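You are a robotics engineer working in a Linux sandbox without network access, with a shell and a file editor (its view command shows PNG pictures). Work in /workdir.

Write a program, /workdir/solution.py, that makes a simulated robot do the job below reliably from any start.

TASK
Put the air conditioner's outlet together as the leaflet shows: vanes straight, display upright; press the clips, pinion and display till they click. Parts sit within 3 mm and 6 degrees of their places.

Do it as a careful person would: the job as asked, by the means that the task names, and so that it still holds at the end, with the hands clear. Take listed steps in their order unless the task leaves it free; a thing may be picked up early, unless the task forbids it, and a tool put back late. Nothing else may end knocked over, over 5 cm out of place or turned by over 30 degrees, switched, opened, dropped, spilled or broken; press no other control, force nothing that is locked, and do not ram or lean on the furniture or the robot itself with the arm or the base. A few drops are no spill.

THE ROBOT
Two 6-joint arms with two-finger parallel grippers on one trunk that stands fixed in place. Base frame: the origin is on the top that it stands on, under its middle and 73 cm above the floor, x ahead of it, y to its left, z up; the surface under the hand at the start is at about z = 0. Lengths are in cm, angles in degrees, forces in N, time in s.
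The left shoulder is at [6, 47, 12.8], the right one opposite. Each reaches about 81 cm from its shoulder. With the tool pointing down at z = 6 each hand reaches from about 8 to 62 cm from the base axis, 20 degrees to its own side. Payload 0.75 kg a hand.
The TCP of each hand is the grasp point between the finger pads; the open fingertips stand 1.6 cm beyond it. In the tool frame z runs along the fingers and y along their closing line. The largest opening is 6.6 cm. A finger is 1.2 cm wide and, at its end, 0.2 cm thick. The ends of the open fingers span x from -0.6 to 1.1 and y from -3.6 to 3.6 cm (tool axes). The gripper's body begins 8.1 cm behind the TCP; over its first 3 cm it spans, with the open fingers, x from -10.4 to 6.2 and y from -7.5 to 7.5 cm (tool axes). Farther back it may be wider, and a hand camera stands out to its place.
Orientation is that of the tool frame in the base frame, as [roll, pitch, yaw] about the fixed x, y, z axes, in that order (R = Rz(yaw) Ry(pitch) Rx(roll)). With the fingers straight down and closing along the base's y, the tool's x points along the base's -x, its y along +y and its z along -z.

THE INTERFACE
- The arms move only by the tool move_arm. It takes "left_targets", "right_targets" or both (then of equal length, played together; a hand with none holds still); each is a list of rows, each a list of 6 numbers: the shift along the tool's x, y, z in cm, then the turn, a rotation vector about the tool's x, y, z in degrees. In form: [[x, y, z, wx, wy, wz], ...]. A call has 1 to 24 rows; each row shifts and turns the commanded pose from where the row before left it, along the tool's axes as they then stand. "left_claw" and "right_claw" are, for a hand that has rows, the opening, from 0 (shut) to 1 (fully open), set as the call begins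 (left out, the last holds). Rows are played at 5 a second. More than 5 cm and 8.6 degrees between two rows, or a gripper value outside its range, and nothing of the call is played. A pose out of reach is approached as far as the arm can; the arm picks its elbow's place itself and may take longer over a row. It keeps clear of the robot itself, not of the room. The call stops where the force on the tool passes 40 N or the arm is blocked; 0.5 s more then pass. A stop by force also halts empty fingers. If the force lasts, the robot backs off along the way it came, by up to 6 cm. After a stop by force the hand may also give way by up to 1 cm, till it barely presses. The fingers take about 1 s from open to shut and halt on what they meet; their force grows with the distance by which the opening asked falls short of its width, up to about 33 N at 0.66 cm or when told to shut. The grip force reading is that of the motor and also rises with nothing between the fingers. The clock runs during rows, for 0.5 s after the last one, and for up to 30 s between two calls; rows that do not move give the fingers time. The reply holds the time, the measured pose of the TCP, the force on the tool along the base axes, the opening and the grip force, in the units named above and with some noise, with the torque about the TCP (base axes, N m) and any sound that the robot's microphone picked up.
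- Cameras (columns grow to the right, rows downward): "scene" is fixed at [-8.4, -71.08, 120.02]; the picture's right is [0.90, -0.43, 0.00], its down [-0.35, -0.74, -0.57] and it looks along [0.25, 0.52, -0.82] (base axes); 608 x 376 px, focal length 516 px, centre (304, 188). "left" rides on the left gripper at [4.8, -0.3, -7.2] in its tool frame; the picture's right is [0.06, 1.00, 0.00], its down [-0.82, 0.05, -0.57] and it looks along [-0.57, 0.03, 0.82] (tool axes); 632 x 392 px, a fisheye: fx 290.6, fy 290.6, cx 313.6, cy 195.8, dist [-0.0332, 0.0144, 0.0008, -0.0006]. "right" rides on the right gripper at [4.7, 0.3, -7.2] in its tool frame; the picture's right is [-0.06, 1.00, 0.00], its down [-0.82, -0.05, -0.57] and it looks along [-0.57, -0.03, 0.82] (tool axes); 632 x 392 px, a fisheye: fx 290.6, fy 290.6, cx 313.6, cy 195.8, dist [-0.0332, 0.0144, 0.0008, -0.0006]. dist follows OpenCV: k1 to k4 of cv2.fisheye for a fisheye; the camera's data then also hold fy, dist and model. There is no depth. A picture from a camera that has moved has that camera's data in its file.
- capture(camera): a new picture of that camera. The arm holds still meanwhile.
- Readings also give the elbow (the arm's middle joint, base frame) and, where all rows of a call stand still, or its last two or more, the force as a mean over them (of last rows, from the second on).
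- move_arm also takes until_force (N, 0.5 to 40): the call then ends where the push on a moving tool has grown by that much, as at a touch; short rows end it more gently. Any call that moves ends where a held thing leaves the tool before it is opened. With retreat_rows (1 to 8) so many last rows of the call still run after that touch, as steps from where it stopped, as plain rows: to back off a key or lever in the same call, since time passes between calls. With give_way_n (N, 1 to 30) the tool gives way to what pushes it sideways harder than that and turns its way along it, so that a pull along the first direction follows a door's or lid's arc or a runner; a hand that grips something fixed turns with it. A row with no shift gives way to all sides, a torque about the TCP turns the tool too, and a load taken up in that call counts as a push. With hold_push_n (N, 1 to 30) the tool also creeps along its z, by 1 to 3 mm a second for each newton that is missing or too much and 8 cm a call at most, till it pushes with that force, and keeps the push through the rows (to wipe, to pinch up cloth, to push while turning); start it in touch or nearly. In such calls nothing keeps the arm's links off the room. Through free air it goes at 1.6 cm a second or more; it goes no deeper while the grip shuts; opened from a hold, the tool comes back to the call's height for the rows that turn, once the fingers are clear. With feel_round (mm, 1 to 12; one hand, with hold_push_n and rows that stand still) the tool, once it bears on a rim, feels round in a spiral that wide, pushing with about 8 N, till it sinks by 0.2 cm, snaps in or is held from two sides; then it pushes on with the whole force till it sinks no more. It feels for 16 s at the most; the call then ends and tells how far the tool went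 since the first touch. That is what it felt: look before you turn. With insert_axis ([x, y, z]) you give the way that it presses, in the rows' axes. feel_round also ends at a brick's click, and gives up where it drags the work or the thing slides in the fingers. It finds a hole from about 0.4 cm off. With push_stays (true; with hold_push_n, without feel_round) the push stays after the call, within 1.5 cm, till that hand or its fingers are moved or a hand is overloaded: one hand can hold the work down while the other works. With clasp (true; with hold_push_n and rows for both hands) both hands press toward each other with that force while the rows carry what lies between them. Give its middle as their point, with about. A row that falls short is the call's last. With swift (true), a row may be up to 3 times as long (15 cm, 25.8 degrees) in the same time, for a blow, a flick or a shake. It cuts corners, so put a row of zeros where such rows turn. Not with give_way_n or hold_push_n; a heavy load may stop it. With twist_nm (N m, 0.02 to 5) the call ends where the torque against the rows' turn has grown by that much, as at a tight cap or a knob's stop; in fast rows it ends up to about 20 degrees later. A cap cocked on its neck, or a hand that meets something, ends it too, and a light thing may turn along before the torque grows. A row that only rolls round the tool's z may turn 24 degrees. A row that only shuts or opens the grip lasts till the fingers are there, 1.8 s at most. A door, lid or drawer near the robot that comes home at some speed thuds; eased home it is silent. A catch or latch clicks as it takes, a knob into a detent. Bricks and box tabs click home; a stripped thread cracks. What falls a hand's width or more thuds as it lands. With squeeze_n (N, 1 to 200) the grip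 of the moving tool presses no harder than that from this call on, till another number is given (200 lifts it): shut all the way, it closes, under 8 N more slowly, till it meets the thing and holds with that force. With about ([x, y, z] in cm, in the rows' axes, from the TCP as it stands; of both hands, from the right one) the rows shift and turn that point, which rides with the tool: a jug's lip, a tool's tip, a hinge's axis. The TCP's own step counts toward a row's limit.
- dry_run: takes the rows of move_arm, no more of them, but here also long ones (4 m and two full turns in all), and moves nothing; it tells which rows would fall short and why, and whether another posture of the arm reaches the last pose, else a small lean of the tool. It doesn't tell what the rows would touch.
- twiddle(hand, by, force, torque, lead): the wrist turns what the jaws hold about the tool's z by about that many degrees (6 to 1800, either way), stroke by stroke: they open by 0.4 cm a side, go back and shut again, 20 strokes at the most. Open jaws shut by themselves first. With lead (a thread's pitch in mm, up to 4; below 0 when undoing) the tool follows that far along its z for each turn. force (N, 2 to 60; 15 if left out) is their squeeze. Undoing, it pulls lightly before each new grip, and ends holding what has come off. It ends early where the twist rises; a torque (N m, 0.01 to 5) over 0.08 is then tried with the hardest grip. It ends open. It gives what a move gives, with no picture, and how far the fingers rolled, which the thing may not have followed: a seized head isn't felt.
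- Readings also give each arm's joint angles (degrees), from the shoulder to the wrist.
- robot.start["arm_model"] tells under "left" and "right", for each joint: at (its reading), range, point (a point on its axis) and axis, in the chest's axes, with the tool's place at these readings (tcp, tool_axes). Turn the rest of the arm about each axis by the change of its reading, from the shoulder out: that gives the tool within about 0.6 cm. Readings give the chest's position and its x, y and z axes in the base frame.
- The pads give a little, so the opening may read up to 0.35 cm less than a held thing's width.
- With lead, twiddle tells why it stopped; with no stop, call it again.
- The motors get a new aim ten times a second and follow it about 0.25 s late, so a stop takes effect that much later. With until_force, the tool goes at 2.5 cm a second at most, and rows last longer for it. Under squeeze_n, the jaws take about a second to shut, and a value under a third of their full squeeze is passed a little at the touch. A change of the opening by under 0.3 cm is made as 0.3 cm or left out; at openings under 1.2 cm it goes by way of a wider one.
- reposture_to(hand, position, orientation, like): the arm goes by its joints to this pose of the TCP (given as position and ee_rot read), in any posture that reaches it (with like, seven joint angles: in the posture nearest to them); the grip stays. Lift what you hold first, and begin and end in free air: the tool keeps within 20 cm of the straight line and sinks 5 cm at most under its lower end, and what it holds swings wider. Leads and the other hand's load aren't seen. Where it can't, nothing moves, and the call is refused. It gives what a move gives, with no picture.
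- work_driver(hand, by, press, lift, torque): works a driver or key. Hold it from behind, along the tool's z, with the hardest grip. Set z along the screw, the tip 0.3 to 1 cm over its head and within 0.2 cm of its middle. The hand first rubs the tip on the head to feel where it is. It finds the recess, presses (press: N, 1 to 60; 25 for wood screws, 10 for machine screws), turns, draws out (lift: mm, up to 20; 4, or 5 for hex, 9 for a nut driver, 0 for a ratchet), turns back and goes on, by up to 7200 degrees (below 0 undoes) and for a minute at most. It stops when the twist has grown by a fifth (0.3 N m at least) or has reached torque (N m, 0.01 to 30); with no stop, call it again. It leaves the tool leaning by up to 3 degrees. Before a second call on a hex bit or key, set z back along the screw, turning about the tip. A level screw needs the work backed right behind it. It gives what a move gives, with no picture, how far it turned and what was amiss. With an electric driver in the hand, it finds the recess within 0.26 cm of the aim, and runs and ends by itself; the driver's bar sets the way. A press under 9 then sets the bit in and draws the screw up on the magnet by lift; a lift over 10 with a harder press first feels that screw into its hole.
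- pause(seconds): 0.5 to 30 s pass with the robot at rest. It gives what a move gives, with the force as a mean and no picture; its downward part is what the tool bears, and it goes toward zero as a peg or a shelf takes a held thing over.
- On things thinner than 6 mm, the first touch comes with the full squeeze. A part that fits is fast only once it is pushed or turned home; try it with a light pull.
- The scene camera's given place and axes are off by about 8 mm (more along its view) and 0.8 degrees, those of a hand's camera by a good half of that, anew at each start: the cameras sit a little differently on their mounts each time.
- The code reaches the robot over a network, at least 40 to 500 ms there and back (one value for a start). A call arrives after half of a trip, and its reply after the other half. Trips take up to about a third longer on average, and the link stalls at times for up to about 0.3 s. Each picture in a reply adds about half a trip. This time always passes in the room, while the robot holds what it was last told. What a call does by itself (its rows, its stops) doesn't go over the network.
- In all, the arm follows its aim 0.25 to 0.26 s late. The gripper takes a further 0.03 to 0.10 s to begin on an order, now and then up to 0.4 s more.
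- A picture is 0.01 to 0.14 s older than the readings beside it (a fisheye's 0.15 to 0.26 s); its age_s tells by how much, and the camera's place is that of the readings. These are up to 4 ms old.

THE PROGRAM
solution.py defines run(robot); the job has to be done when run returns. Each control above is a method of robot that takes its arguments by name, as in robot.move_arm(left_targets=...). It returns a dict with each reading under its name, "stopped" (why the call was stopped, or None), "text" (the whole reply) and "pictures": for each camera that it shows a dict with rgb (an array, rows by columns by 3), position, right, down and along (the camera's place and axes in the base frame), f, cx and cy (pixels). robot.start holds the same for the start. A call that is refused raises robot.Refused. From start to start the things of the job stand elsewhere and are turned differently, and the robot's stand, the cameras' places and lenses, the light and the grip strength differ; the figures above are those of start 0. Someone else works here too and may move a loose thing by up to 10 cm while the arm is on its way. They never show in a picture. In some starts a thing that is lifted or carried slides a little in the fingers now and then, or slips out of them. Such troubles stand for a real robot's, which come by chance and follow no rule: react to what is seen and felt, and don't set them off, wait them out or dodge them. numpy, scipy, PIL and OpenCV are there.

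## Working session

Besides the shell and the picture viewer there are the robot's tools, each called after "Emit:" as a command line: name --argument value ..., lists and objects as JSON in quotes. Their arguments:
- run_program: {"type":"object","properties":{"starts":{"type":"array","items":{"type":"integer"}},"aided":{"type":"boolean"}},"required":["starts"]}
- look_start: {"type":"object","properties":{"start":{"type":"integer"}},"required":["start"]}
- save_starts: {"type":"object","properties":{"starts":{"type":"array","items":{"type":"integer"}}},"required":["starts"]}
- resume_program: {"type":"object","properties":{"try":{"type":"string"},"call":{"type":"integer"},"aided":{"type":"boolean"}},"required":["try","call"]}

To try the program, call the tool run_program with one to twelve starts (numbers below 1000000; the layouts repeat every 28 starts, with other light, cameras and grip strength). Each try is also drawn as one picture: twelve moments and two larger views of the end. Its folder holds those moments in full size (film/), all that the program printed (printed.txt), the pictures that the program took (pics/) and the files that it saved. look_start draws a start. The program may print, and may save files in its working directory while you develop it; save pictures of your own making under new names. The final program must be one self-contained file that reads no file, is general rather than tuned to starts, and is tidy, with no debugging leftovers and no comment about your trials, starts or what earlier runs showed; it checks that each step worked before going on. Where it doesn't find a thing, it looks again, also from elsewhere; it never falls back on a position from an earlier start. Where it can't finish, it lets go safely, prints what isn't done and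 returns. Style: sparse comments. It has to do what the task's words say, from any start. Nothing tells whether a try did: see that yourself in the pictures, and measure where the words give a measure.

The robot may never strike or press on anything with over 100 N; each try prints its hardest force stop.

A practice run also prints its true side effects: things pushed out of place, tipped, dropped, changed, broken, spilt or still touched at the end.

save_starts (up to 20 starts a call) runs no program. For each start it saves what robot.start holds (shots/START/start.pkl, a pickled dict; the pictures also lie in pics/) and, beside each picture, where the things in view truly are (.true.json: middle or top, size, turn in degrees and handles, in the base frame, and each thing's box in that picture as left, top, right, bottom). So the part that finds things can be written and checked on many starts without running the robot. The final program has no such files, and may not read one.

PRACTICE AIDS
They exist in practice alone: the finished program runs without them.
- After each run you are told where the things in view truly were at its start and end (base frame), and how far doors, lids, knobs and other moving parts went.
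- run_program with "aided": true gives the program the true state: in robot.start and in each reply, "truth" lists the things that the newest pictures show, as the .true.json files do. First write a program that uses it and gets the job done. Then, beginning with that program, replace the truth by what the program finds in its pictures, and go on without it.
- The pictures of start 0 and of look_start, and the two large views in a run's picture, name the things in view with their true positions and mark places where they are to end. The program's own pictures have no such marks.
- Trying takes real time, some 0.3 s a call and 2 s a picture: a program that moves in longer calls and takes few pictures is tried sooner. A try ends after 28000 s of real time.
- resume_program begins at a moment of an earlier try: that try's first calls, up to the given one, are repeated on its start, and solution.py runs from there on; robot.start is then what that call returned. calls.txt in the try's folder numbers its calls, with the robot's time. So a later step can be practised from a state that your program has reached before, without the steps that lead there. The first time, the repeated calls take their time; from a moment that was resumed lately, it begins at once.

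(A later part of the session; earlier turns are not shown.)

View /workdir/tmp/m.png

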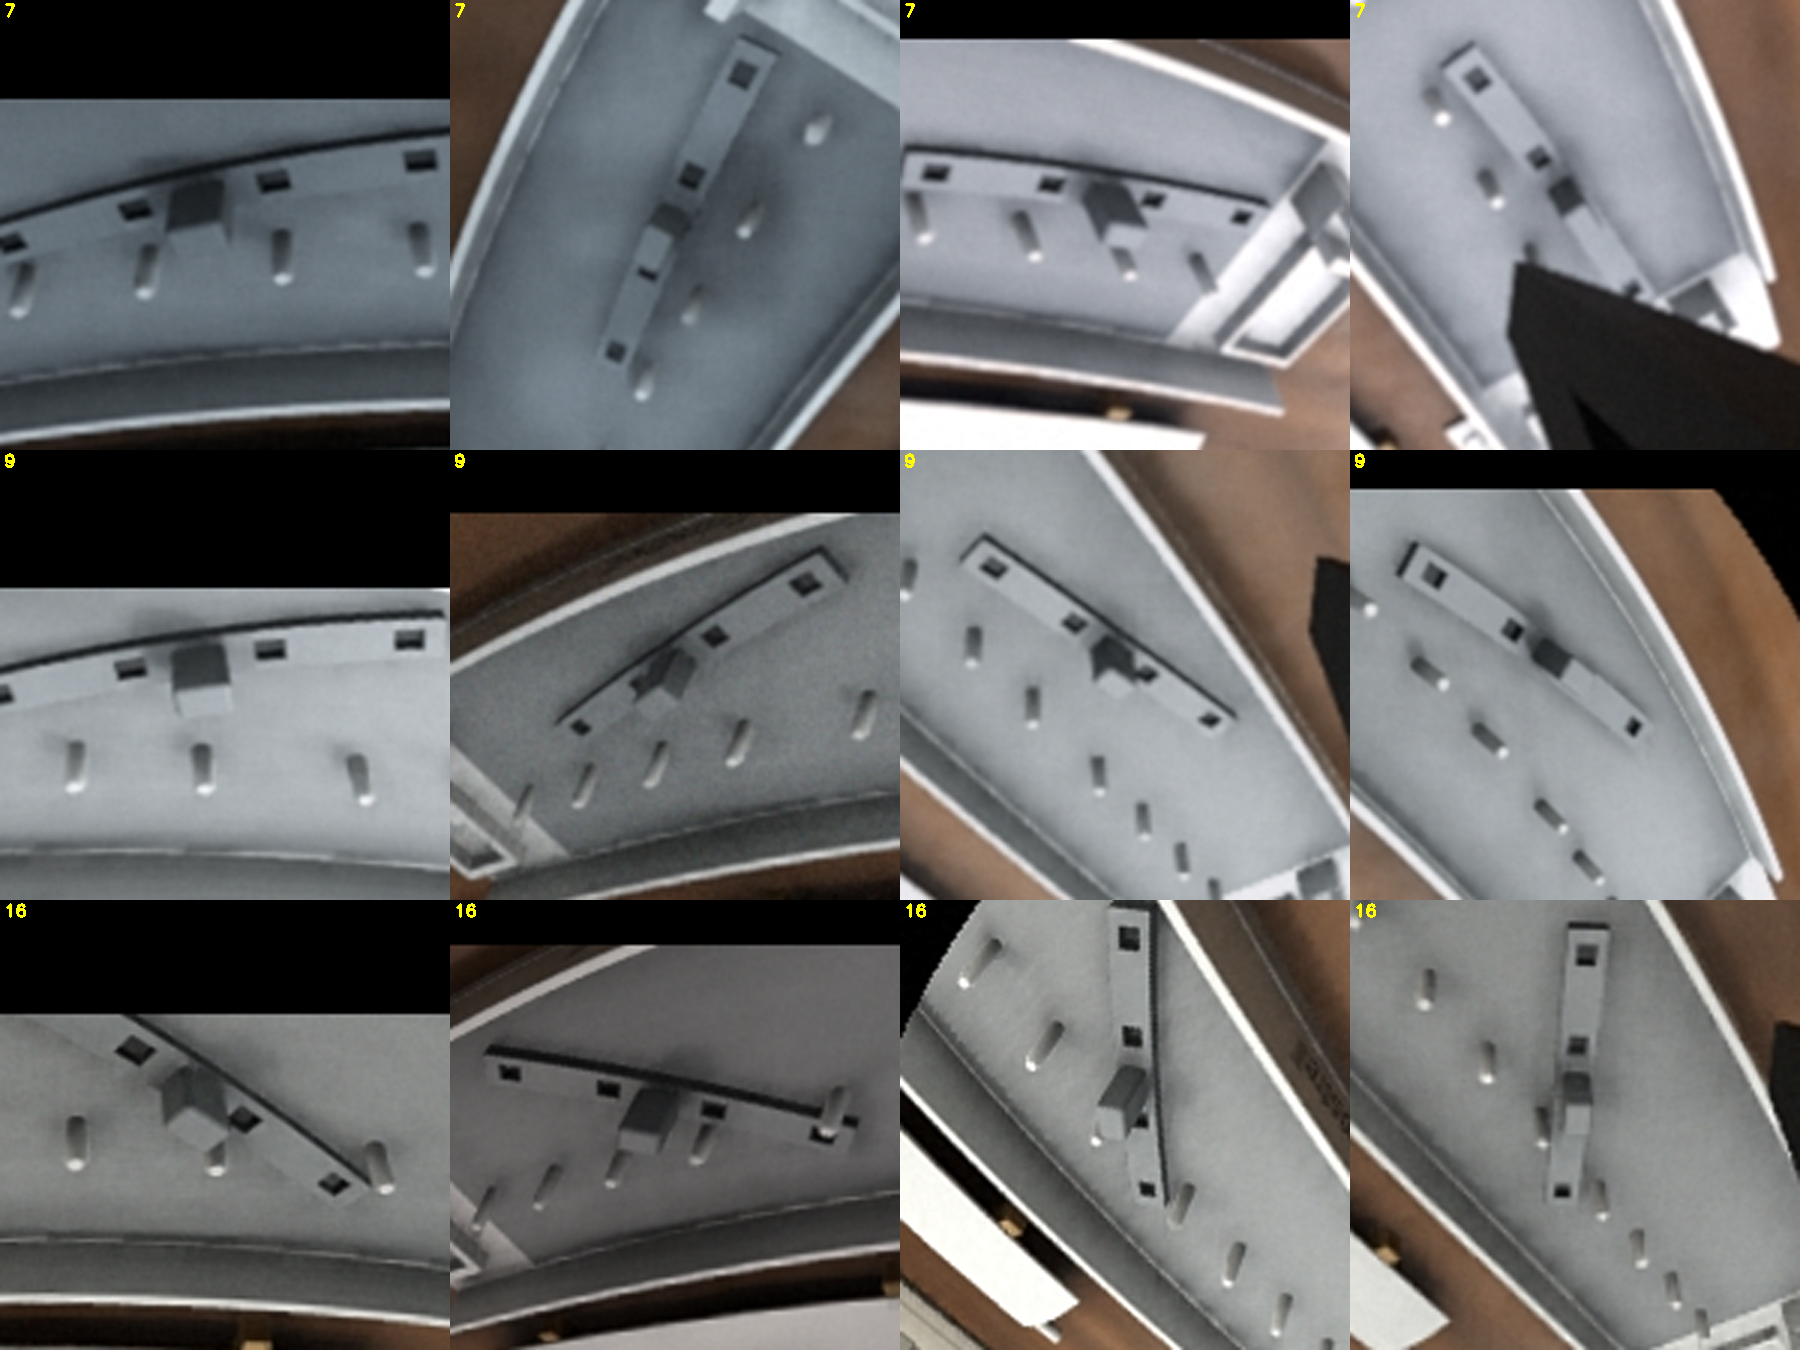

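```bash
cd /workdir && ls -la . src tmp runs | head -150 && cat build.py && cat src/a_geometry.py
```

```text
.:
total 104
drwxr-xr-x  8 agent agent  4096 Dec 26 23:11 .
drwxr-xr-x 22 root  root   4096 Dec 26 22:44 ..
-rw-r--r--  1 agent agent   200 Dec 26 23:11 build.py
-rw-r--r--  1 agent agent  6077 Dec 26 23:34 dev.py
-rw-r--r--  1 agent agent  1404 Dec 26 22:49 kin.py
-rw-r--r--  1 agent agent  1378 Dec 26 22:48 lib0.py
drwxr-xr-x  2 agent agent  4096 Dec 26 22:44 pics
drwxr-xr-x 25 agent agent  4096 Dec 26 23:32 runs
drwxr-xr-x 30 agent agent  4096 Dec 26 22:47 shots
-rw-r--r--  1 agent agent 45130 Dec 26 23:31 solution.py
drwxr-xr-x  2 agent agent  4096 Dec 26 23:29 src
drwxr-xr-x  3 agent agent  4096 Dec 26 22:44 start0
drwxr-xr-x  2 agent agent  4096 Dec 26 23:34 tmp
-rw-r--r--  1 agent agent   624 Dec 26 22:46 tools_m.py

runs:
total 100
drwxr-xr-x 25 agent agent 4096 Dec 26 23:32 .
drwxr-xr-x  8 agent agent 4096 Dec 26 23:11 ..
drwxr-xr-x  3 agent agent 4096 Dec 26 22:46 002_start1
drwxr-xr-x  4 agent agent 4096 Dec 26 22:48 004_start0
drwxr-xr-x  4 agent agent 4096 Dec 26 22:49 005_start0
drwxr-xr-x  4 agent agent 4096 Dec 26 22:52 006_start0
drwxr-xr-x  4 agent agent 4096 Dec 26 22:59 007_start0
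drwxr-xr-x  4 agent agent 4096 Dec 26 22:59 007_start3
drwxr-xr-x  4 agent agent 4096 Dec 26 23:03 008_start0
drwxr-xr-x  4 agent agent 4096 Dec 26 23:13 009_start0
drwxr-xr-x  4 agent agent 4096 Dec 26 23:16 010_start0
drwxr-xr-x  4 agent agent 4096 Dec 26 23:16 010_start3
drwxr-xr-x  4 agent agent 4096 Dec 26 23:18 011_start0
drwxr-xr-x  4 agent agent 4096 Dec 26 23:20 012_start0
drwxr-xr-x  4 agent agent 4096 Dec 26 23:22 013_start0
drwxr-xr-x  4 agent agent 4096 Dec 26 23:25 014_start0
drwxr-xr-x  4 agent agent 4096 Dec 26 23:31 015_start0
drwxr-xr-x  4 agent agent 4096 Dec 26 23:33 016_start1
drwxr-xr-x  4 agent agent 4096 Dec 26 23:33 016_start10
drwxr-xr-x  4 agent agent 4096 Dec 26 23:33 016_start13
drwxr-xr-x  4 agent agent 4096 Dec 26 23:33 016_start16
drwxr-xr-x  4 agent agent 4096 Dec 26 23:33 016_start21
drwxr-xr-x  4 agent agent 4096 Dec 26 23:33 016_start27
drwxr-xr-x  4 agent agent 4096 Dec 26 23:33 016_start7
drwxr-xr-x  4 agent agent 4096 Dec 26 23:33 016_start9

src:
total 60
drwxr-xr-x 2 agent agent  4096 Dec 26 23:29 .
drwxr-xr-x 8 agent agent  4096 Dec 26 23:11 ..
-rw-r--r-- 1 agent agent  7405 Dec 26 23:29 a_geometry.py
-rw-r--r-- 1 agent agent  5375 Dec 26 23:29 b_parts.py
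-rw-r--r-- 1 agent agent 10775 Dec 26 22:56 c_vision.py
-rw-r--r-- 1 agent agent 10348 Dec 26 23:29 d_arm.py
-rw-r--r-- 1 agent agent  9325 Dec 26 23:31 e_bench.py

tmp:
total 138392
drwxr-xr-x 2 agent agent      4096 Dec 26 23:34 .
drwxr-xr-x 8 agent agent      4096 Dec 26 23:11 ..
-rw-r--r-- 1 agent agent 107470665 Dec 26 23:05 cal.pkl
-rw-r--r-- 1 agent agent      2893 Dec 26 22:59 cal.py
-rw-r--r-- 1 agent agent      1588 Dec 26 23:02 cal2.py
-rw-r--r-- 1 agent agent       307 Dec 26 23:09 cal3.py
-rw-r--r-- 1 agent agent      3406 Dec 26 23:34 col.py
-rw-r--r-- 1 agent agent      2114 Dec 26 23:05 fit_f.py
-rw-r--r-- 1 agent agent      2782 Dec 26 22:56 fit_h.py
-rw-r--r-- 1 agent agent       827 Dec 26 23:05 fit_h2.py
-rw-r--r-- 1 agent agent      3408 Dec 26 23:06 fit_p.py
-rw-r--r-- 1 agent agent      1920 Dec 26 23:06 fit_v.py
-rw-r--r-- 1 agent agent      1707 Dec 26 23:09 fric.py
-rw-r--r-- 1 agent agent      3229 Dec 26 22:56 h.pkl
-rw-r--r-- 1 agent agent      1063 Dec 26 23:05 h2.pkl
-rw-r--r-- 1 agent agent  27764828 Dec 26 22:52 log6.pkl
-rw-r--r-- 1 agent agent   2277405 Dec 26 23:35 m.png
-rw-r--r-- 1 agent agent   4084200 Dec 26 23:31 m2.png
-rw-r--r-- 1 agent agent      5560 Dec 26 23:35 o.txt
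-rw-r--r-- 1 agent agent       726 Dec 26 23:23 plot2.py
-rw-r--r-- 1 agent agent       912 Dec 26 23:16 plotj.py
-rw-r--r-- 1 agent agent      1070 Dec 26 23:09 s0.txt
-rw-r--r-- 1 agent agent      1068 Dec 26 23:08 s1.txt
-rw-r--r-- 1 agent agent      1274 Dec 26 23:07 stats.py
-rw-r--r-- 1 agent agent      2144 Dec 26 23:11 t1.py
-rw-r--r-- 1 agent agent       826 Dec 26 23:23 t2.py
-rw-r--r-- 1 agent agent      1900 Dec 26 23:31 t3.py
-rw-r--r-- 1 agent agent      2956 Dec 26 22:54 tri.py
-rw-r--r-- 1 agent agent       735 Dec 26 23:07 v.pkl
import glob,sys
src=''.join(open(f).read() for f in sorted(glob.glob('/workdir/src/[a-y]_*.py')))
for extra in sys.argv[1:]: src+='\n\n'+open(extra).read()
open('/workdir/solution.py','w').write(src)
from functools import lru_cache

import cv2
import numpy as np
from scipy.linalg import block_diag
from scipy.spatial.transform import Rotation

X, Y, Z = np.eye(3)
norm = np.linalg.norm


# ---------------------------------------------------------------- poses (4 x 4, cm, degrees)

def move(x, y=None, z=None):
    T = np.eye(4)
    T[:3, 3] = x if y is None else (x, y, z)
    return T


def turn(axis, degrees, about=(0, 0, 0)):
    T = np.eye(4)
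    T[:3, :3] = Rotation.from_rotvec(np.asarray(axis, float) * degrees, degrees=True).as_matrix()
    T[:3, 3] = about - T[:3, :3] @ about
    return T


def inv(T):
    out = np.eye(4)
    out[:3, :3] = T[:3, :3].T
    out[:3, 3] = -T[:3, :3].T @ T[:3, 3]
    return out


def apply(T, points):
    return np.asarray(points, float) @ T[:3, :3].T + T[:3, 3]


def rotvec(R):
    return Rotation.from_matrix(R[:3, :3]).as_rotvec(degrees=True)


def nudge(v, about):
    """The motion that shifts the point `about` by v[:3] and turns round it by v[3:]."""
    return move(v[:3]) @ turn(v[3:], 1, np.asarray(about, float))


def gap(A, B, about=None):
    """The six numbers v for which nudge(v, about) @ A is B."""
    about = A[:3, 3] if about is None else about
    D = B @ inv(A)
    return np.r_[apply(D, about) - about, rotvec(D)]


def unit(v):
    v = np.asarray(v, float)
    return v / (norm(v, axis=-1, keepdims=True) + 1e-12)


def wrap(degrees, period=360):
    return (degrees + period / 2) % period - period / 2


def heading(v):
    return np.degrees(np.arctan2(v[1], v[0]))


def angle(a, b):
    return np.degrees(np.arccos(np.clip(unit(a) @ unit(b), -1, 1)))


# ---------------------------------------------------------------- shapes made of convex solids

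class Solid:
    """The convex hull of two matching rings of corners."""

    def __init__(self, ring0, ring1, colour, round_=False):
        a, b = np.asarray(ring0, float), np.asarray(ring1, float)
        n = len(a)
        self.corners = np.vstack([a, b])
        self.centre = (self.corners.min(0) + self.corners.max(0)) / 2
        self.radius = norm(self.corners - self.centre, axis=1).max()
        self.colour = np.asarray(colour, float)
        a2, b2 = np.roll(a, -1, 0), np.roll(b, -1, 0)
        normals = unit(np.vstack([np.cross(b2 - a, b - a2), np.cross(a, a2).sum(0), np.cross(b, b2).sum(0)]))
        anchors = np.vstack([(a + a2 + b + b2) / 4, a.mean(0), b.mean(0)])
        normals *= np.sign(((anchors - self.corners.mean(0)) * normals).sum(1))[:, None]
        self.normals, self.offsets = normals, (normals * anchors).sum(1)
        self.edges = []
        for i in range(n):
            self.edges += [(a[i], a2[i], i, n, False), (b[i], b2[i], i, n + 1, False)]
            bend = angle(normals[i], normals[(i - 1) % n])
            self.edges.append((a[i], b[i], i, (i - 1) % n, round_ and bend < 50))

    def distance(self, points):
        return (points @ self.normals.T - self.offsets).max(1)


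def prism(outline, lo, hi, colour, axis=2, round_=False):
    outline = np.asarray(outline, float)
    return Solid(np.insert(outline, axis, lo, 1), np.insert(outline, axis, hi, 1), colour, round_)


def box(x0, x1, y0, y1, z0, z1, colour):
    return prism([(x0, y0), (x1, y0), (x1, y1), (x0, y1)], z0, z1, colour)


def rod(u, v, r0, lo, hi, colour, r1=None, axis=2, sides=16):
    t = np.arange(sides) * 2 * np.pi / sides
    ring = np.c_[np.cos(t), np.sin(t)] * (1 + 1.6 / sides ** 2)
    r1 = r0 if r1 is None else r1
    return Solid(np.insert((u, v) + r0 * ring, axis, lo, 1), np.insert((u, v) + r1 * ring, axis, hi, 1), colour, True)


class Shape:
    def __init__(self, solids, spacing=0.12, counts=None):
        self.solids = solids
        self.corners = np.vstack([s.corners for s in solids])
        self.lo, self.hi = self.corners.min(0), self.corners.max(0)
        self.centre, self.radius = (self.lo + self.hi) / 2, norm(self.hi - self.lo) / 2
        self.centres = np.array([s.centre for s in solids])
        self.radii = np.array([s.radius for s in solids])
        edges = [(a, b, s.normals[i], s.normals[j], soft) for s in solids for a, b, i, j, soft in s.edges]
        a, b, n1, n2, soft = (np.array(column) for column in zip(*edges))
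        length = norm(b - a, axis=1)
        if counts is None:
            counts = np.maximum(1, np.round(np.minimum(length, 2 + (length - 2) / 3) / spacing)).astype(int)
        self.counts = counts
        e = np.repeat(np.arange(len(a)), counts)
        t = np.concatenate([(np.arange(c) + .5) / c for c in counts])
        self.points = a[e] + t[:, None] * (b - a)[e]
        self.tangents, self.n1, self.n2, self.soft = unit(b - a)[e], n1[e], n2[e], soft[e]
        self.outer = self.distance(self.points) > -.01

    def distance(self, points):
        return np.min([s.distance(points) for s in self.solids], axis=0)


class Body:
    def __init__(self, shape, pose):
        self.shape, self.pose = shape, pose

    @property
    def middle(self):
        return apply(self.pose, self.shape.centre)

    def distance(self, points, reach=3.0):
        """Signed distance of points from the body, capped at `reach`."""
        local = apply(inv(self.pose), points)
        out = np.full(len(local), reach)
        near = np.flatnonzero(((local > self.shape.lo - reach) & (local < self.shape.hi + reach)).all(1))
        if len(near):
            out[near] = np.minimum(reach, self.shape.distance(local[near]))
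        return out


def clearance(ours, theirs, reach=2.0):
    """The least distance between two sets of bodies, capped at `reach`."""
    least = reach
    for a in ours:
        for b in theirs:
            if norm(a.middle - b.middle) < a.shape.radius + b.shape.radius + reach:
                for one, other in ((a, b), (b, a)):
                    least = min(least, one.distance(apply(other.pose, other.shape.points[::2]), reach).min())
    return least


def lowest(bodies):
    return min(apply(b.pose, b.shape.corners)[:, 2].min() for b in bodies)


def cast(origin, rays, bodies):
    """For each ray: how far it gets, the index of the body hit (-1: the table) and the colour seen."""
    depth = np.where(rays[:, 2] < -1e-3, -origin[2] / np.minimum(rays[:, 2], -1e-3), 1e3)
    which = np.full(len(rays), -1)
    colour = np.tile(TABLE, (len(rays), 1))
    for k, body in enumerate(bodies):
        shape, back = body.shape, inv(body.pose)
        o, d = apply(back, origin), rays @ back[:3, :3].T
        c = shape.centre - o
        near = np.flatnonzero(c @ c - np.maximum(d @ c, 0) ** 2 < shape.radius ** 2)
        if not len(near):
            continue
        c = shape.centres - o
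        close = (c * c).sum(1) - np.maximum(d[near] @ c.T, 0) ** 2 < shape.radii ** 2
        for j in np.flatnonzero(close.any(0)):
            solid, i = shape.solids[j], near[close[:, j]]
            slope = d[i] @ solid.normals.T + 1e-12
            t = (solid.offsets - solid.normals @ o) / slope
            entry = np.where(slope < 0, t, -1e9)
            first = entry.max(1)
            hit = (first < np.where(slope > 0, t, 1e9).min(1)) & (first > 0) & (first < depth[i])
            i = i[hit]
            up = solid.normals[entry[hit].argmax(1)] @ body.pose[2, :3]
            depth[i], which[i] = first[hit], k
            colour[i] = solid.colour * (.55 + .45 * np.maximum(up, -.4))[:, None]
    return depth, which, colour


TABLE = np.array([112., 78, 60])
```

```bash
cd /workdir && cat src/b_parts.py src/c_vision.py
```

```text
# ---------------------------------------------------------------- the parts
# Housing axes: x toward its tall wall, y toward the display, z up. Each part's axes are parallel to
# these when it is in its place.

WHITE, FLOOR, GREY, BLACK = (205, 205, 210), (135, 138, 146), (140, 143, 152), (42, 42, 44)
BLUE, WOOD, CREAM, BRASS = (60, 105, 175), (205, 165, 105), (215, 210, 175), (165, 125, 45)
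DECK = .5
PEG_X, PEG_TOP = 1.38, 2.19
PEG_Y = [12.75, 9.25, 5.75, 2.25, -2.25, -5.75, -9.25, -12.75]
POST_X, POST_Y, POST_TOP = -3.22, 15.1, 3.5
CRANK = 3.0
MOTOR_AT, DISPLAY_AT = (2.58, -18.06), (1.78, 18.06)


def housing_shape():
    s = [box(-6.42, 6.42, -20.2, 20.2, 0, DECK, WHITE), box(-6.03, 6.02, -14.3, 14.3, DECK, DECK + .01, FLOOR),
         box(6.02, 6.42, -20.2, 20.2, DECK, 2.59, WHITE), box(-6.42, -6.03, -14.38, 14.38, DECK, 2.46, WHITE)]
    s += [rod(PEG_X, y, .215, DECK, PEG_TOP, WHITE, sides=10) for y in PEG_Y]
    for side in (-1, 1):
        y0, y1 = side * POST_Y - .58, side * POST_Y + .58
        s += [box(POST_X - .99, POST_X + .99, y0, y1, DECK, 2.3, WHITE),
              box(POST_X - .99, POST_X - .41, y0, y1, 2.3, POST_TOP, WHITE),
              box(POST_X + .41, POST_X + .99, y0, y1, 2.3, POST_TOP, WHITE),
              box(6.42, 8.35, side * 17 - 1.2, side * 17 + 1.2, 0, .2, (170, 170, 176))]
    (x, y), (u, v) = DISPLAY_AT, MOTOR_AT
    rims = [(x - 3.19, x - 2.85, y - 1.97, y + 1.97), (x + 2.85, x + 3.19, y - 1.97, y + 1.97),
            (x - 2.85, x + 2.85, y - 1.97, y - 1.63), (x - 2.85, x + 2.85, y + 1.63, y + 1.97),
            (u - 3.41, u - 2.9, v - 1.96, v + 1.96), (u + 1.45, u + 1.96, v - 1.96, v + 1.96),
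            (u - 2.9, u + 1.45, v - 1.96, v - 1.45), (u - 2.9, u + 1.45, v + 1.45, v + 1.96),
            (u - 2.9, u - 1.45, v - 1.45, v - .8), (u - 2.9, u - 1.45, v + .8, v + 1.45)]
    return Shape(s + [box(*rim, DECK, 1.29, WHITE) for rim in rims])


def vane_shape():
    blade = [(-1.38, 2.25), (1.77, 2.25), (1.77, 5.15), (1.43, 5.48), (-1.04, 4.87), (-1.38, 4.53)]
    return Shape([rod(0, 0, .64, 0, 2.07, BLACK), rod(0, 0, .64, 2.07, 2.56, BLACK, .13),
                  prism(blade, -.118, .118, BLACK, axis=1), box(.3, 3.77, -.118, .118, .02, 2.98, BLACK),
                  rod(CRANK, 0, .49, 2.98, 3.18, BLACK, sides=12), rod(CRANK, 0, .205, 3.18, 4.12, BLACK, sides=8),
                  rod(CRANK, 0, .205, 4.12, 4.36, BLACK, .05, sides=8)])


def bar_shape():
    ends = [-6.2] + [(i - 1.5) * 3.5 + k * .33 for i in range(4) for k in (-1, 1)] + [6.2]
    s = [box(-.65, -.33, -6.2, 6.2, 0, .4, GREY), box(.33, .65, -6.2, 6.2, 0, .4, GREY)]
    s += [box(-.33, .33, a, b, 0, .4, GREY) for a, b in zip(ends[::2], ends[1::2])]
    return Shape(s + [box(-.45, .45, -.64, .64, .4, 2.4, GREY)])


def flap_shape():
    section = [(-3.75, -.25), (-3.75, -.2), (-1.2, .6), (.75, .1), (.75, -.35)]
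    return Shape([prism(section, -14.1, 14.1, WHITE, axis=1, round_=True),
                  rod(0, 0, .3, -16, -14.1, WHITE, axis=1, sides=12), rod(0, 0, .3, 14.1, 16, WHITE, axis=1, sides=12)])


def clip_shape():
    return Shape([box(-1.35, 1.35, -.6, .6, 1.06, 1.5, BLUE), box(-1.35, -1.07, -.6, .6, 0, 1.06, BLUE),
                  box(1.07, 1.35, -.6, .6, 0, 1.06, BLUE)], .07)


def motor_shape():
    return Shape([rod(0, 0, 1.4, 0, 1.89, (90, 70, 50), sides=24), rod(0, 0, 1.4, 1.89, 1.9, (175, 175, 168), sides=24),
                  box(-2.21, -1.1, -.75, .75, 0, 1.67, (45, 75, 180)), rod(0, 0, .45, 1.9, 2.1, BRASS),
                  rod(0, 0, .25, 2.1, 2.9, BRASS, sides=12)])


def pinion_shape():
    return Shape([rod(0, 0, .65, 0, .86, CREAM), rod(0, 0, 1.08, .86, 1.7, CREAM, sides=24)])


def display_shape():
    return Shape([box(-2.8, 2.8, -1.6, 1.6, 0, 2.2, (52, 52, 56)), box(-2.32, 2.32, -1.3, 1.3, 2.2, 2.21, (34, 34, 36)),
                  box(-1.39, -1.0, -.54, .54, 2.21, 2.22, (75, 165, 215))])


@lru_cache(40)
def fingers_shape(opening):
    """Both fingers in tool axes; only their straight front part is matched with pictures."""
    def ring(side, x0, x1, y0, y1, z):
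        return [(x, side * (opening / 2 + y), z) for x, y in ((x0, y0), (x1, y0), (x1, y1), (x0, y1))]

    s = []
    for side in (-1, 1):
        rings = [ring(side, -.19, .81, 0, .15, TIP), ring(side, -1.83, 1.72, .45, 2.21, -3),
                 ring(side, -2.8, 2.7, .6, 2.7, -4.8), ring(side, -2.4, 2.3, .6, 2.7, -8.1)]
        s += [Solid(a, b, (34, 34, 34)) for a, b in zip(rings, rings[1:])]
    shape = Shape(s, .06)
    shape.outer &= shape.points[:, 2] > -2.2
    return shape


TIP = 1.62
PAD = np.array([.31, 0, TIP])
HOUSING, VANE, BAR, FLAP = housing_shape(), vane_shape(), bar_shape(), flap_shape()
CLIP, MOTOR, PINION, DISPLAY = clip_shape(), motor_shape(), pinion_shape(), display_shape()
TRAY = Shape([box(-2.78, 13.53, -8.58, 8.58, 0, .8, WOOD)])
TRAY_PEGS = [move(8.8 * row, 4.2 * (i - 1.5), .8) for row in (0, 1) for i in range(4)]
BAR_REST = Shape([box(-4.64, 4.64, -4.1, -3.1, 0, .8, WOOD), box(-4.64, 4.64, 3.1, 4.1, 0, .8, WOOD),
                  box(-.7, .7, -3.1, 3.1, 0, .2, WOOD)])
PALM = Shape([box(-2.4, 2.4, -7.5, 7.5, -11.1, -8.1, BLACK), box(-10.4, 6.2, -3.5, 3.5, -14, -8.1, BLACK),
              box(3.8, 6, -1.5, 1.5, -8.1, -7, BLACK), box(-5, 5, -5, 5, -23, -11.1, BLACK)], .7)
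POLE = Shape([rod(0, 0, 4.6, 0, 4.5, BLACK), rod(0, 0, 2.4, 4.5, 60, BLACK)], .7)


# ---------------------------------------------------------------- pictures and edge fitting

class View:
    """A picture with the pose of its camera."""

    def __init__(self, picture, pose=None):
        self.rgb = np.asarray(picture['rgb'])
        self.image = cv2.GaussianBlur(self.rgb.astype(np.float32), (0, 0), .6)
        self.focal = np.array([picture['f'], picture.get('fy', picture['f'])])
        self.centre = np.array([picture['cx'], picture['cy']])
        self.dist = np.array(picture['dist']) if picture.get('model') == 'fisheye' else None
        self.pose = camera_pose(picture) if pose is None else pose
        self.size = np.array(self.rgb.shape[1::-1])
        self.covers = []
        self._slopes = None

    @property
    def eye(self):
        return self.pose[:3, 3]

    def bend(self, t):
        k = self.dist
        return 1 + t * t * (k[0] + t * t * (k[1] + t * t * (k[2] + t * t * k[3])))

    def project(self, points):
        q = (np.asarray(points, float) - self.eye) @ self.pose[:3, :3]
        if self.dist is None:
            scale = 1 / np.maximum(q[..., 2], 1e-3)
        else:
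            r = np.hypot(q[..., 0], q[..., 1]) + 1e-12
            t = np.arctan2(r, q[..., 2])
            scale = t * self.bend(t) / r
        return self.centre + self.focal * q[..., :2] * scale[..., None]

    def rays(self, pixels):
        p = (np.asarray(pixels, float) - self.centre) / self.focal
        r = np.hypot(p[..., 0], p[..., 1]) + 1e-12
        t = np.arctan(r) if self.dist is None else r
        for _ in range(0 if self.dist is None else 5):
            t = r / self.bend(t)
        return np.concatenate([p * (np.sin(t) / r)[..., None], np.cos(t)[..., None]], -1) @ self.pose[:3, :3].T

    def on_plane(self, pixels, z=0.0):
        d = self.rays(pixels)
        return self.eye + d * ((z - self.eye[2]) / np.minimum(d[..., 2], -1e-3))[..., None]

    def inside(self, pixels, margin=3):
        ok = ((pixels > margin) & (pixels < self.size - 1 - margin)).all(-1)
        if self.dist is not None:
            ok &= norm(pixels - self.centre, axis=-1) < self.size[0] / 2 - 8 - margin
        return ok

    def sample(self, pixels, image=None):
        p = pixels.astype(np.float32)
        flat = p.reshape(-1, 2)
        pad = np.zeros((-len(flat) % 1000, 2), np.float32)
        image = self.image if image is None else image
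        out = cv2.remap(image, np.vstack([flat, pad]).reshape(-1, 1000, 2), None, cv2.INTER_LINEAR,
                        borderMode=cv2.BORDER_REPLICATE)
        return out.reshape(-1, *image.shape[2:])[:len(flat)].reshape(p.shape[:-1] + image.shape[2:])

    def slopes(self, pixels):
        """Colour gradients, relative to the brightness round about."""
        if self._slopes is None:
            soft = cv2.GaussianBlur(self.image, (0, 0), 1.0)
            level = cv2.GaussianBlur(self.image.mean(2), (0, 0), 2.0)[..., None] + 25
            self._slopes = [cv2.Sobel(soft, cv2.CV_32F, dx, 1 - dx) / level / 2 for dx in (1, 0)]
        return [self.sample(pixels, s) for s in self._slopes]


def camera_pose(picture):
    T = move(picture['position'])
    T[:3, :3] = Rotation.from_matrix(np.array([picture['right'], picture['down'], picture['along']]).T).as_matrix()
    return T


class Outline:
    """The edges of some bodies that a view should show, with the contrast expected across each."""

    def __init__(self, view, bodies, others=(), limit=2500):
        parts = []
        for k, body in enumerate(bodies):
            s = body.shape
            look = apply(inv(body.pose), view.eye) - s.points
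            f1, f2 = (look * s.n1).sum(1) > 0, (look * s.n2).sum(1) > 0
            i = np.flatnonzero(np.where(s.soft, f1 != f2, f1 | f2) & s.outer)
            parts.append((apply(body.pose, s.points[i]), s.tangents[i] @ body.pose[:3, :3].T, np.full(len(i), k), i))
        points, tangents, owner, index = (np.concatenate(column) for column in zip(*parts))
        pixels = view.project(points)
        along = view.project(points + .01 * tangents) - pixels
        reach = norm(points - view.eye, axis=1)
        keep = np.flatnonzero(view.inside(pixels) & (norm(along, axis=1) * reach > .003 * view.focal[0]))
        keep = keep[::1 + len(keep) // limit]
        points, pixels, reach = points[keep], pixels[keep], reach[keep]
        normals = unit(along[keep])[:, ::-1] * (1, -1)
        scene = [*bodies, *others]
        n = len(keep)
        rays = view.rays(np.vstack([pixels, pixels + 1.2 * normals, pixels - 1.2 * normals]))
        depth, which, colour = cast(view.eye, rays, scene)
        depth, colour = depth.reshape(3, n), colour.reshape(3, n, 3)
        contrast = colour[1] - colour[2]
        step = np.clip(depth[2] - depth[1], -.8, .8)
        plain = norm(contrast, axis=1) < 8
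        contrast[plain] = (colour[1] * np.where(abs(step) > .45, .1 * step, 0)[:, None])[plain]
        level = (colour[1] + colour[2]).mean(1) / 2 + 25
        good = (depth[0] > reach - .06) & (norm(contrast, axis=1) > 3) & (depth[1:].min(0) > reach - 1.2)
        covers = [c for c in view.covers if not any(c is b for b in bodies)]
        if covers:
            wide = view.rays(np.vstack([pixels + 4 * normals, pixels - 4 * normals]))
            far, hit, _ = cast(view.eye, wide, covers)
            good &= ~((hit >= 0) & (far < np.tile(reach, 2) + .3)).reshape(2, n).any(0)
        self.view = view
        self.points, self.normals, self.pixels = points[good], normals[good], pixels[good]
        self.contrast, self.strength = unit(contrast[good]), (norm(contrast, axis=1) / level)[good]
        self.owner, self.index = owner[keep][good], index[keep][good]
        self.weight = np.clip(self.strength / .5, .3, 1)

    def __len__(self):
        return len(self.points)

    def agreement(self, motions, most=300):
        """How well the picture's gradients follow the outline under each of many motions."""
        i = slice(None, None, 1 + len(self) // most)
        motions = np.asarray(motions)
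        moved = np.einsum('kij,nj->kni', motions[:, :3, :3], self.points[i]) + motions[:, None, :3, 3]
        gx, gy = self.view.slopes(self.view.project(moved))
        gx, gy = (gx * self.contrast[i]).sum(2), (gy * self.contrast[i]).sum(2)
        nx, ny = self.normals[i].T
        across = np.maximum(gx * nx + gy * ny - .7 * abs(gx * ny - gy * nx), 0)
        return across / (across + .05 + .3 * np.minimum(self.strength[i], 1)) @ self.weight[i] / self.weight[i].sum()

    def candidates(self, span):
        """Up to three likely places of each edge along its normal: offsets (px) and qualities."""
        s = np.arange(-span - 1.5, span + 1.51, .5)
        profile = self.view.sample(self.pixels[:, None] + s[:, None] * self.normals[:, None])
        line = (profile * self.contrast[:, None]).sum(2)
        rise = line[:, 4:] - line[:, :-4]
        level = (profile[:, 4:] + profile[:, :-4]).mean(2) / 2 + 25
        a, b, c = rise[:, :-2], rise[:, 1:-1], rise[:, 2:]
        relative = np.maximum(b - 2.5, 0) / level[:, 1:-1]
        quality = relative / (relative + .03 + .2 * np.minimum(self.strength, 1)[:, None]) * ((b >= a) & (b > c))
        offset = s[3:-3] + np.clip(.25 * (a - c) / np.minimum(a - 2 * b + c, -1e-6), -.25, .25)
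        best = np.argsort(-quality, axis=1)[:, :3]
        return np.take_along_axis(offset, best, 1), np.take_along_axis(quality, best, 1)

    def match(self, found, shift, sigma):
        """Residuals to the most likely candidates, and their weights."""
        offset, quality = found
        miss = offset - shift[:, None]
        likely = quality / (1 + (miss / sigma) ** 2) ** 2
        rows, best = np.arange(len(miss)), likely.argmax(1)
        return miss[rows, best], likely[rows, best] * self.weight

    def sensitivity(self, about):
        """Pixels along each normal per cm and per degree of a motion round `about`."""
        g = np.stack([((self.view.project(self.points + .001 * e) - self.pixels) * self.normals).sum(1) / .001
                      for e in (X, Y, Z)], 1)
        return np.hstack([g, np.radians(np.cross(self.points - about, g))])

    def support(self):
        """The share of the outline that the picture bears out."""
        if len(self) < 8:
            return 0.0
        offset, quality = self.candidates(2)
        return float((np.minimum(quality / .55, 1) * (abs(offset) < 1.2)).max(1) @ self.weight / self.weight.sum())


def spread(pose, shift, tilt):
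    """Covariance of a motion, from deviations (cm, degrees) along the axes of `pose`."""
    A = np.zeros((6, 6))
    A[:3, :3] = pose[:3, :3] * shift
    A[3:, 3:] = pose[:3, :3] * tilt
    return A @ A.T


def fit(view, bodies, about, cov, others=(), tries=0, spans=(7, 4, 2.5)):
    """The common motion of `bodies`, round `about` with prior `cov`, that lays their edges on the picture's.

    Returns the motion, the share of the outline borne out, and the covariance that is left.
    """
    def outline(v):
        D = nudge(v, about)
        return Outline(view, [Body(b.shape, D @ b.pose) for b in bodies], others)

    def refine(v):
        info = prior
        for span in spans:
            lines = outline(v)
            if len(lines) < 12:
                return 0.0, v, prior
            found, J, step = lines.candidates(span), lines.sensitivity(about + v[:3]), np.zeros(6)
            trust = min(.5, 150 / len(lines))
            for sigma in np.linspace(span * .6, span * .3, 4):
                miss, w = lines.match(found, J @ step, sigma)
                info = (J.T * w * trust) @ J + prior
                step += np.linalg.solve(info, J.T @ (w * trust * miss) - prior @ (v + step))
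            v = gap(np.eye(4), nudge(step, about + v[:3]) @ nudge(v, about), about)
        return outline(v).support(), v, info

    prior = np.linalg.inv(cov)
    starts = [np.zeros(6)]
    lines = outline(starts[0]) if tries else ()
    if len(lines) >= 12:
        rng = np.random.default_rng(len(lines))
        root, pool = np.linalg.cholesky(cov), np.zeros((1, 6))
        for scale in (1.0, .35, .15):
            pool = np.vstack([pool, np.repeat(pool, 480 // len(pool), 0) + scale * rng.normal(size=(480, 6)) @ root.T])
            motions = np.tile(np.eye(4), (len(pool), 1, 1))
            motions[:, :3, :3] = Rotation.from_rotvec(pool[:, 3:], degrees=True).as_matrix()
            motions[:, :3, 3] = pool[:, :3] + about - motions[:, :3, :3] @ about
            score = lines.agreement(motions) - .002 * ((pool @ prior) * pool).sum(1)
            pool = pool[np.argsort(-score)[:12]]
        starts += list(pool[:3 * tries:3])
    support, v, info = max(map(refine, starts), key=lambda r: r[0] - .002 * r[1] @ prior @ r[1])
    return nudge(v, about), support, np.linalg.inv(info)
```

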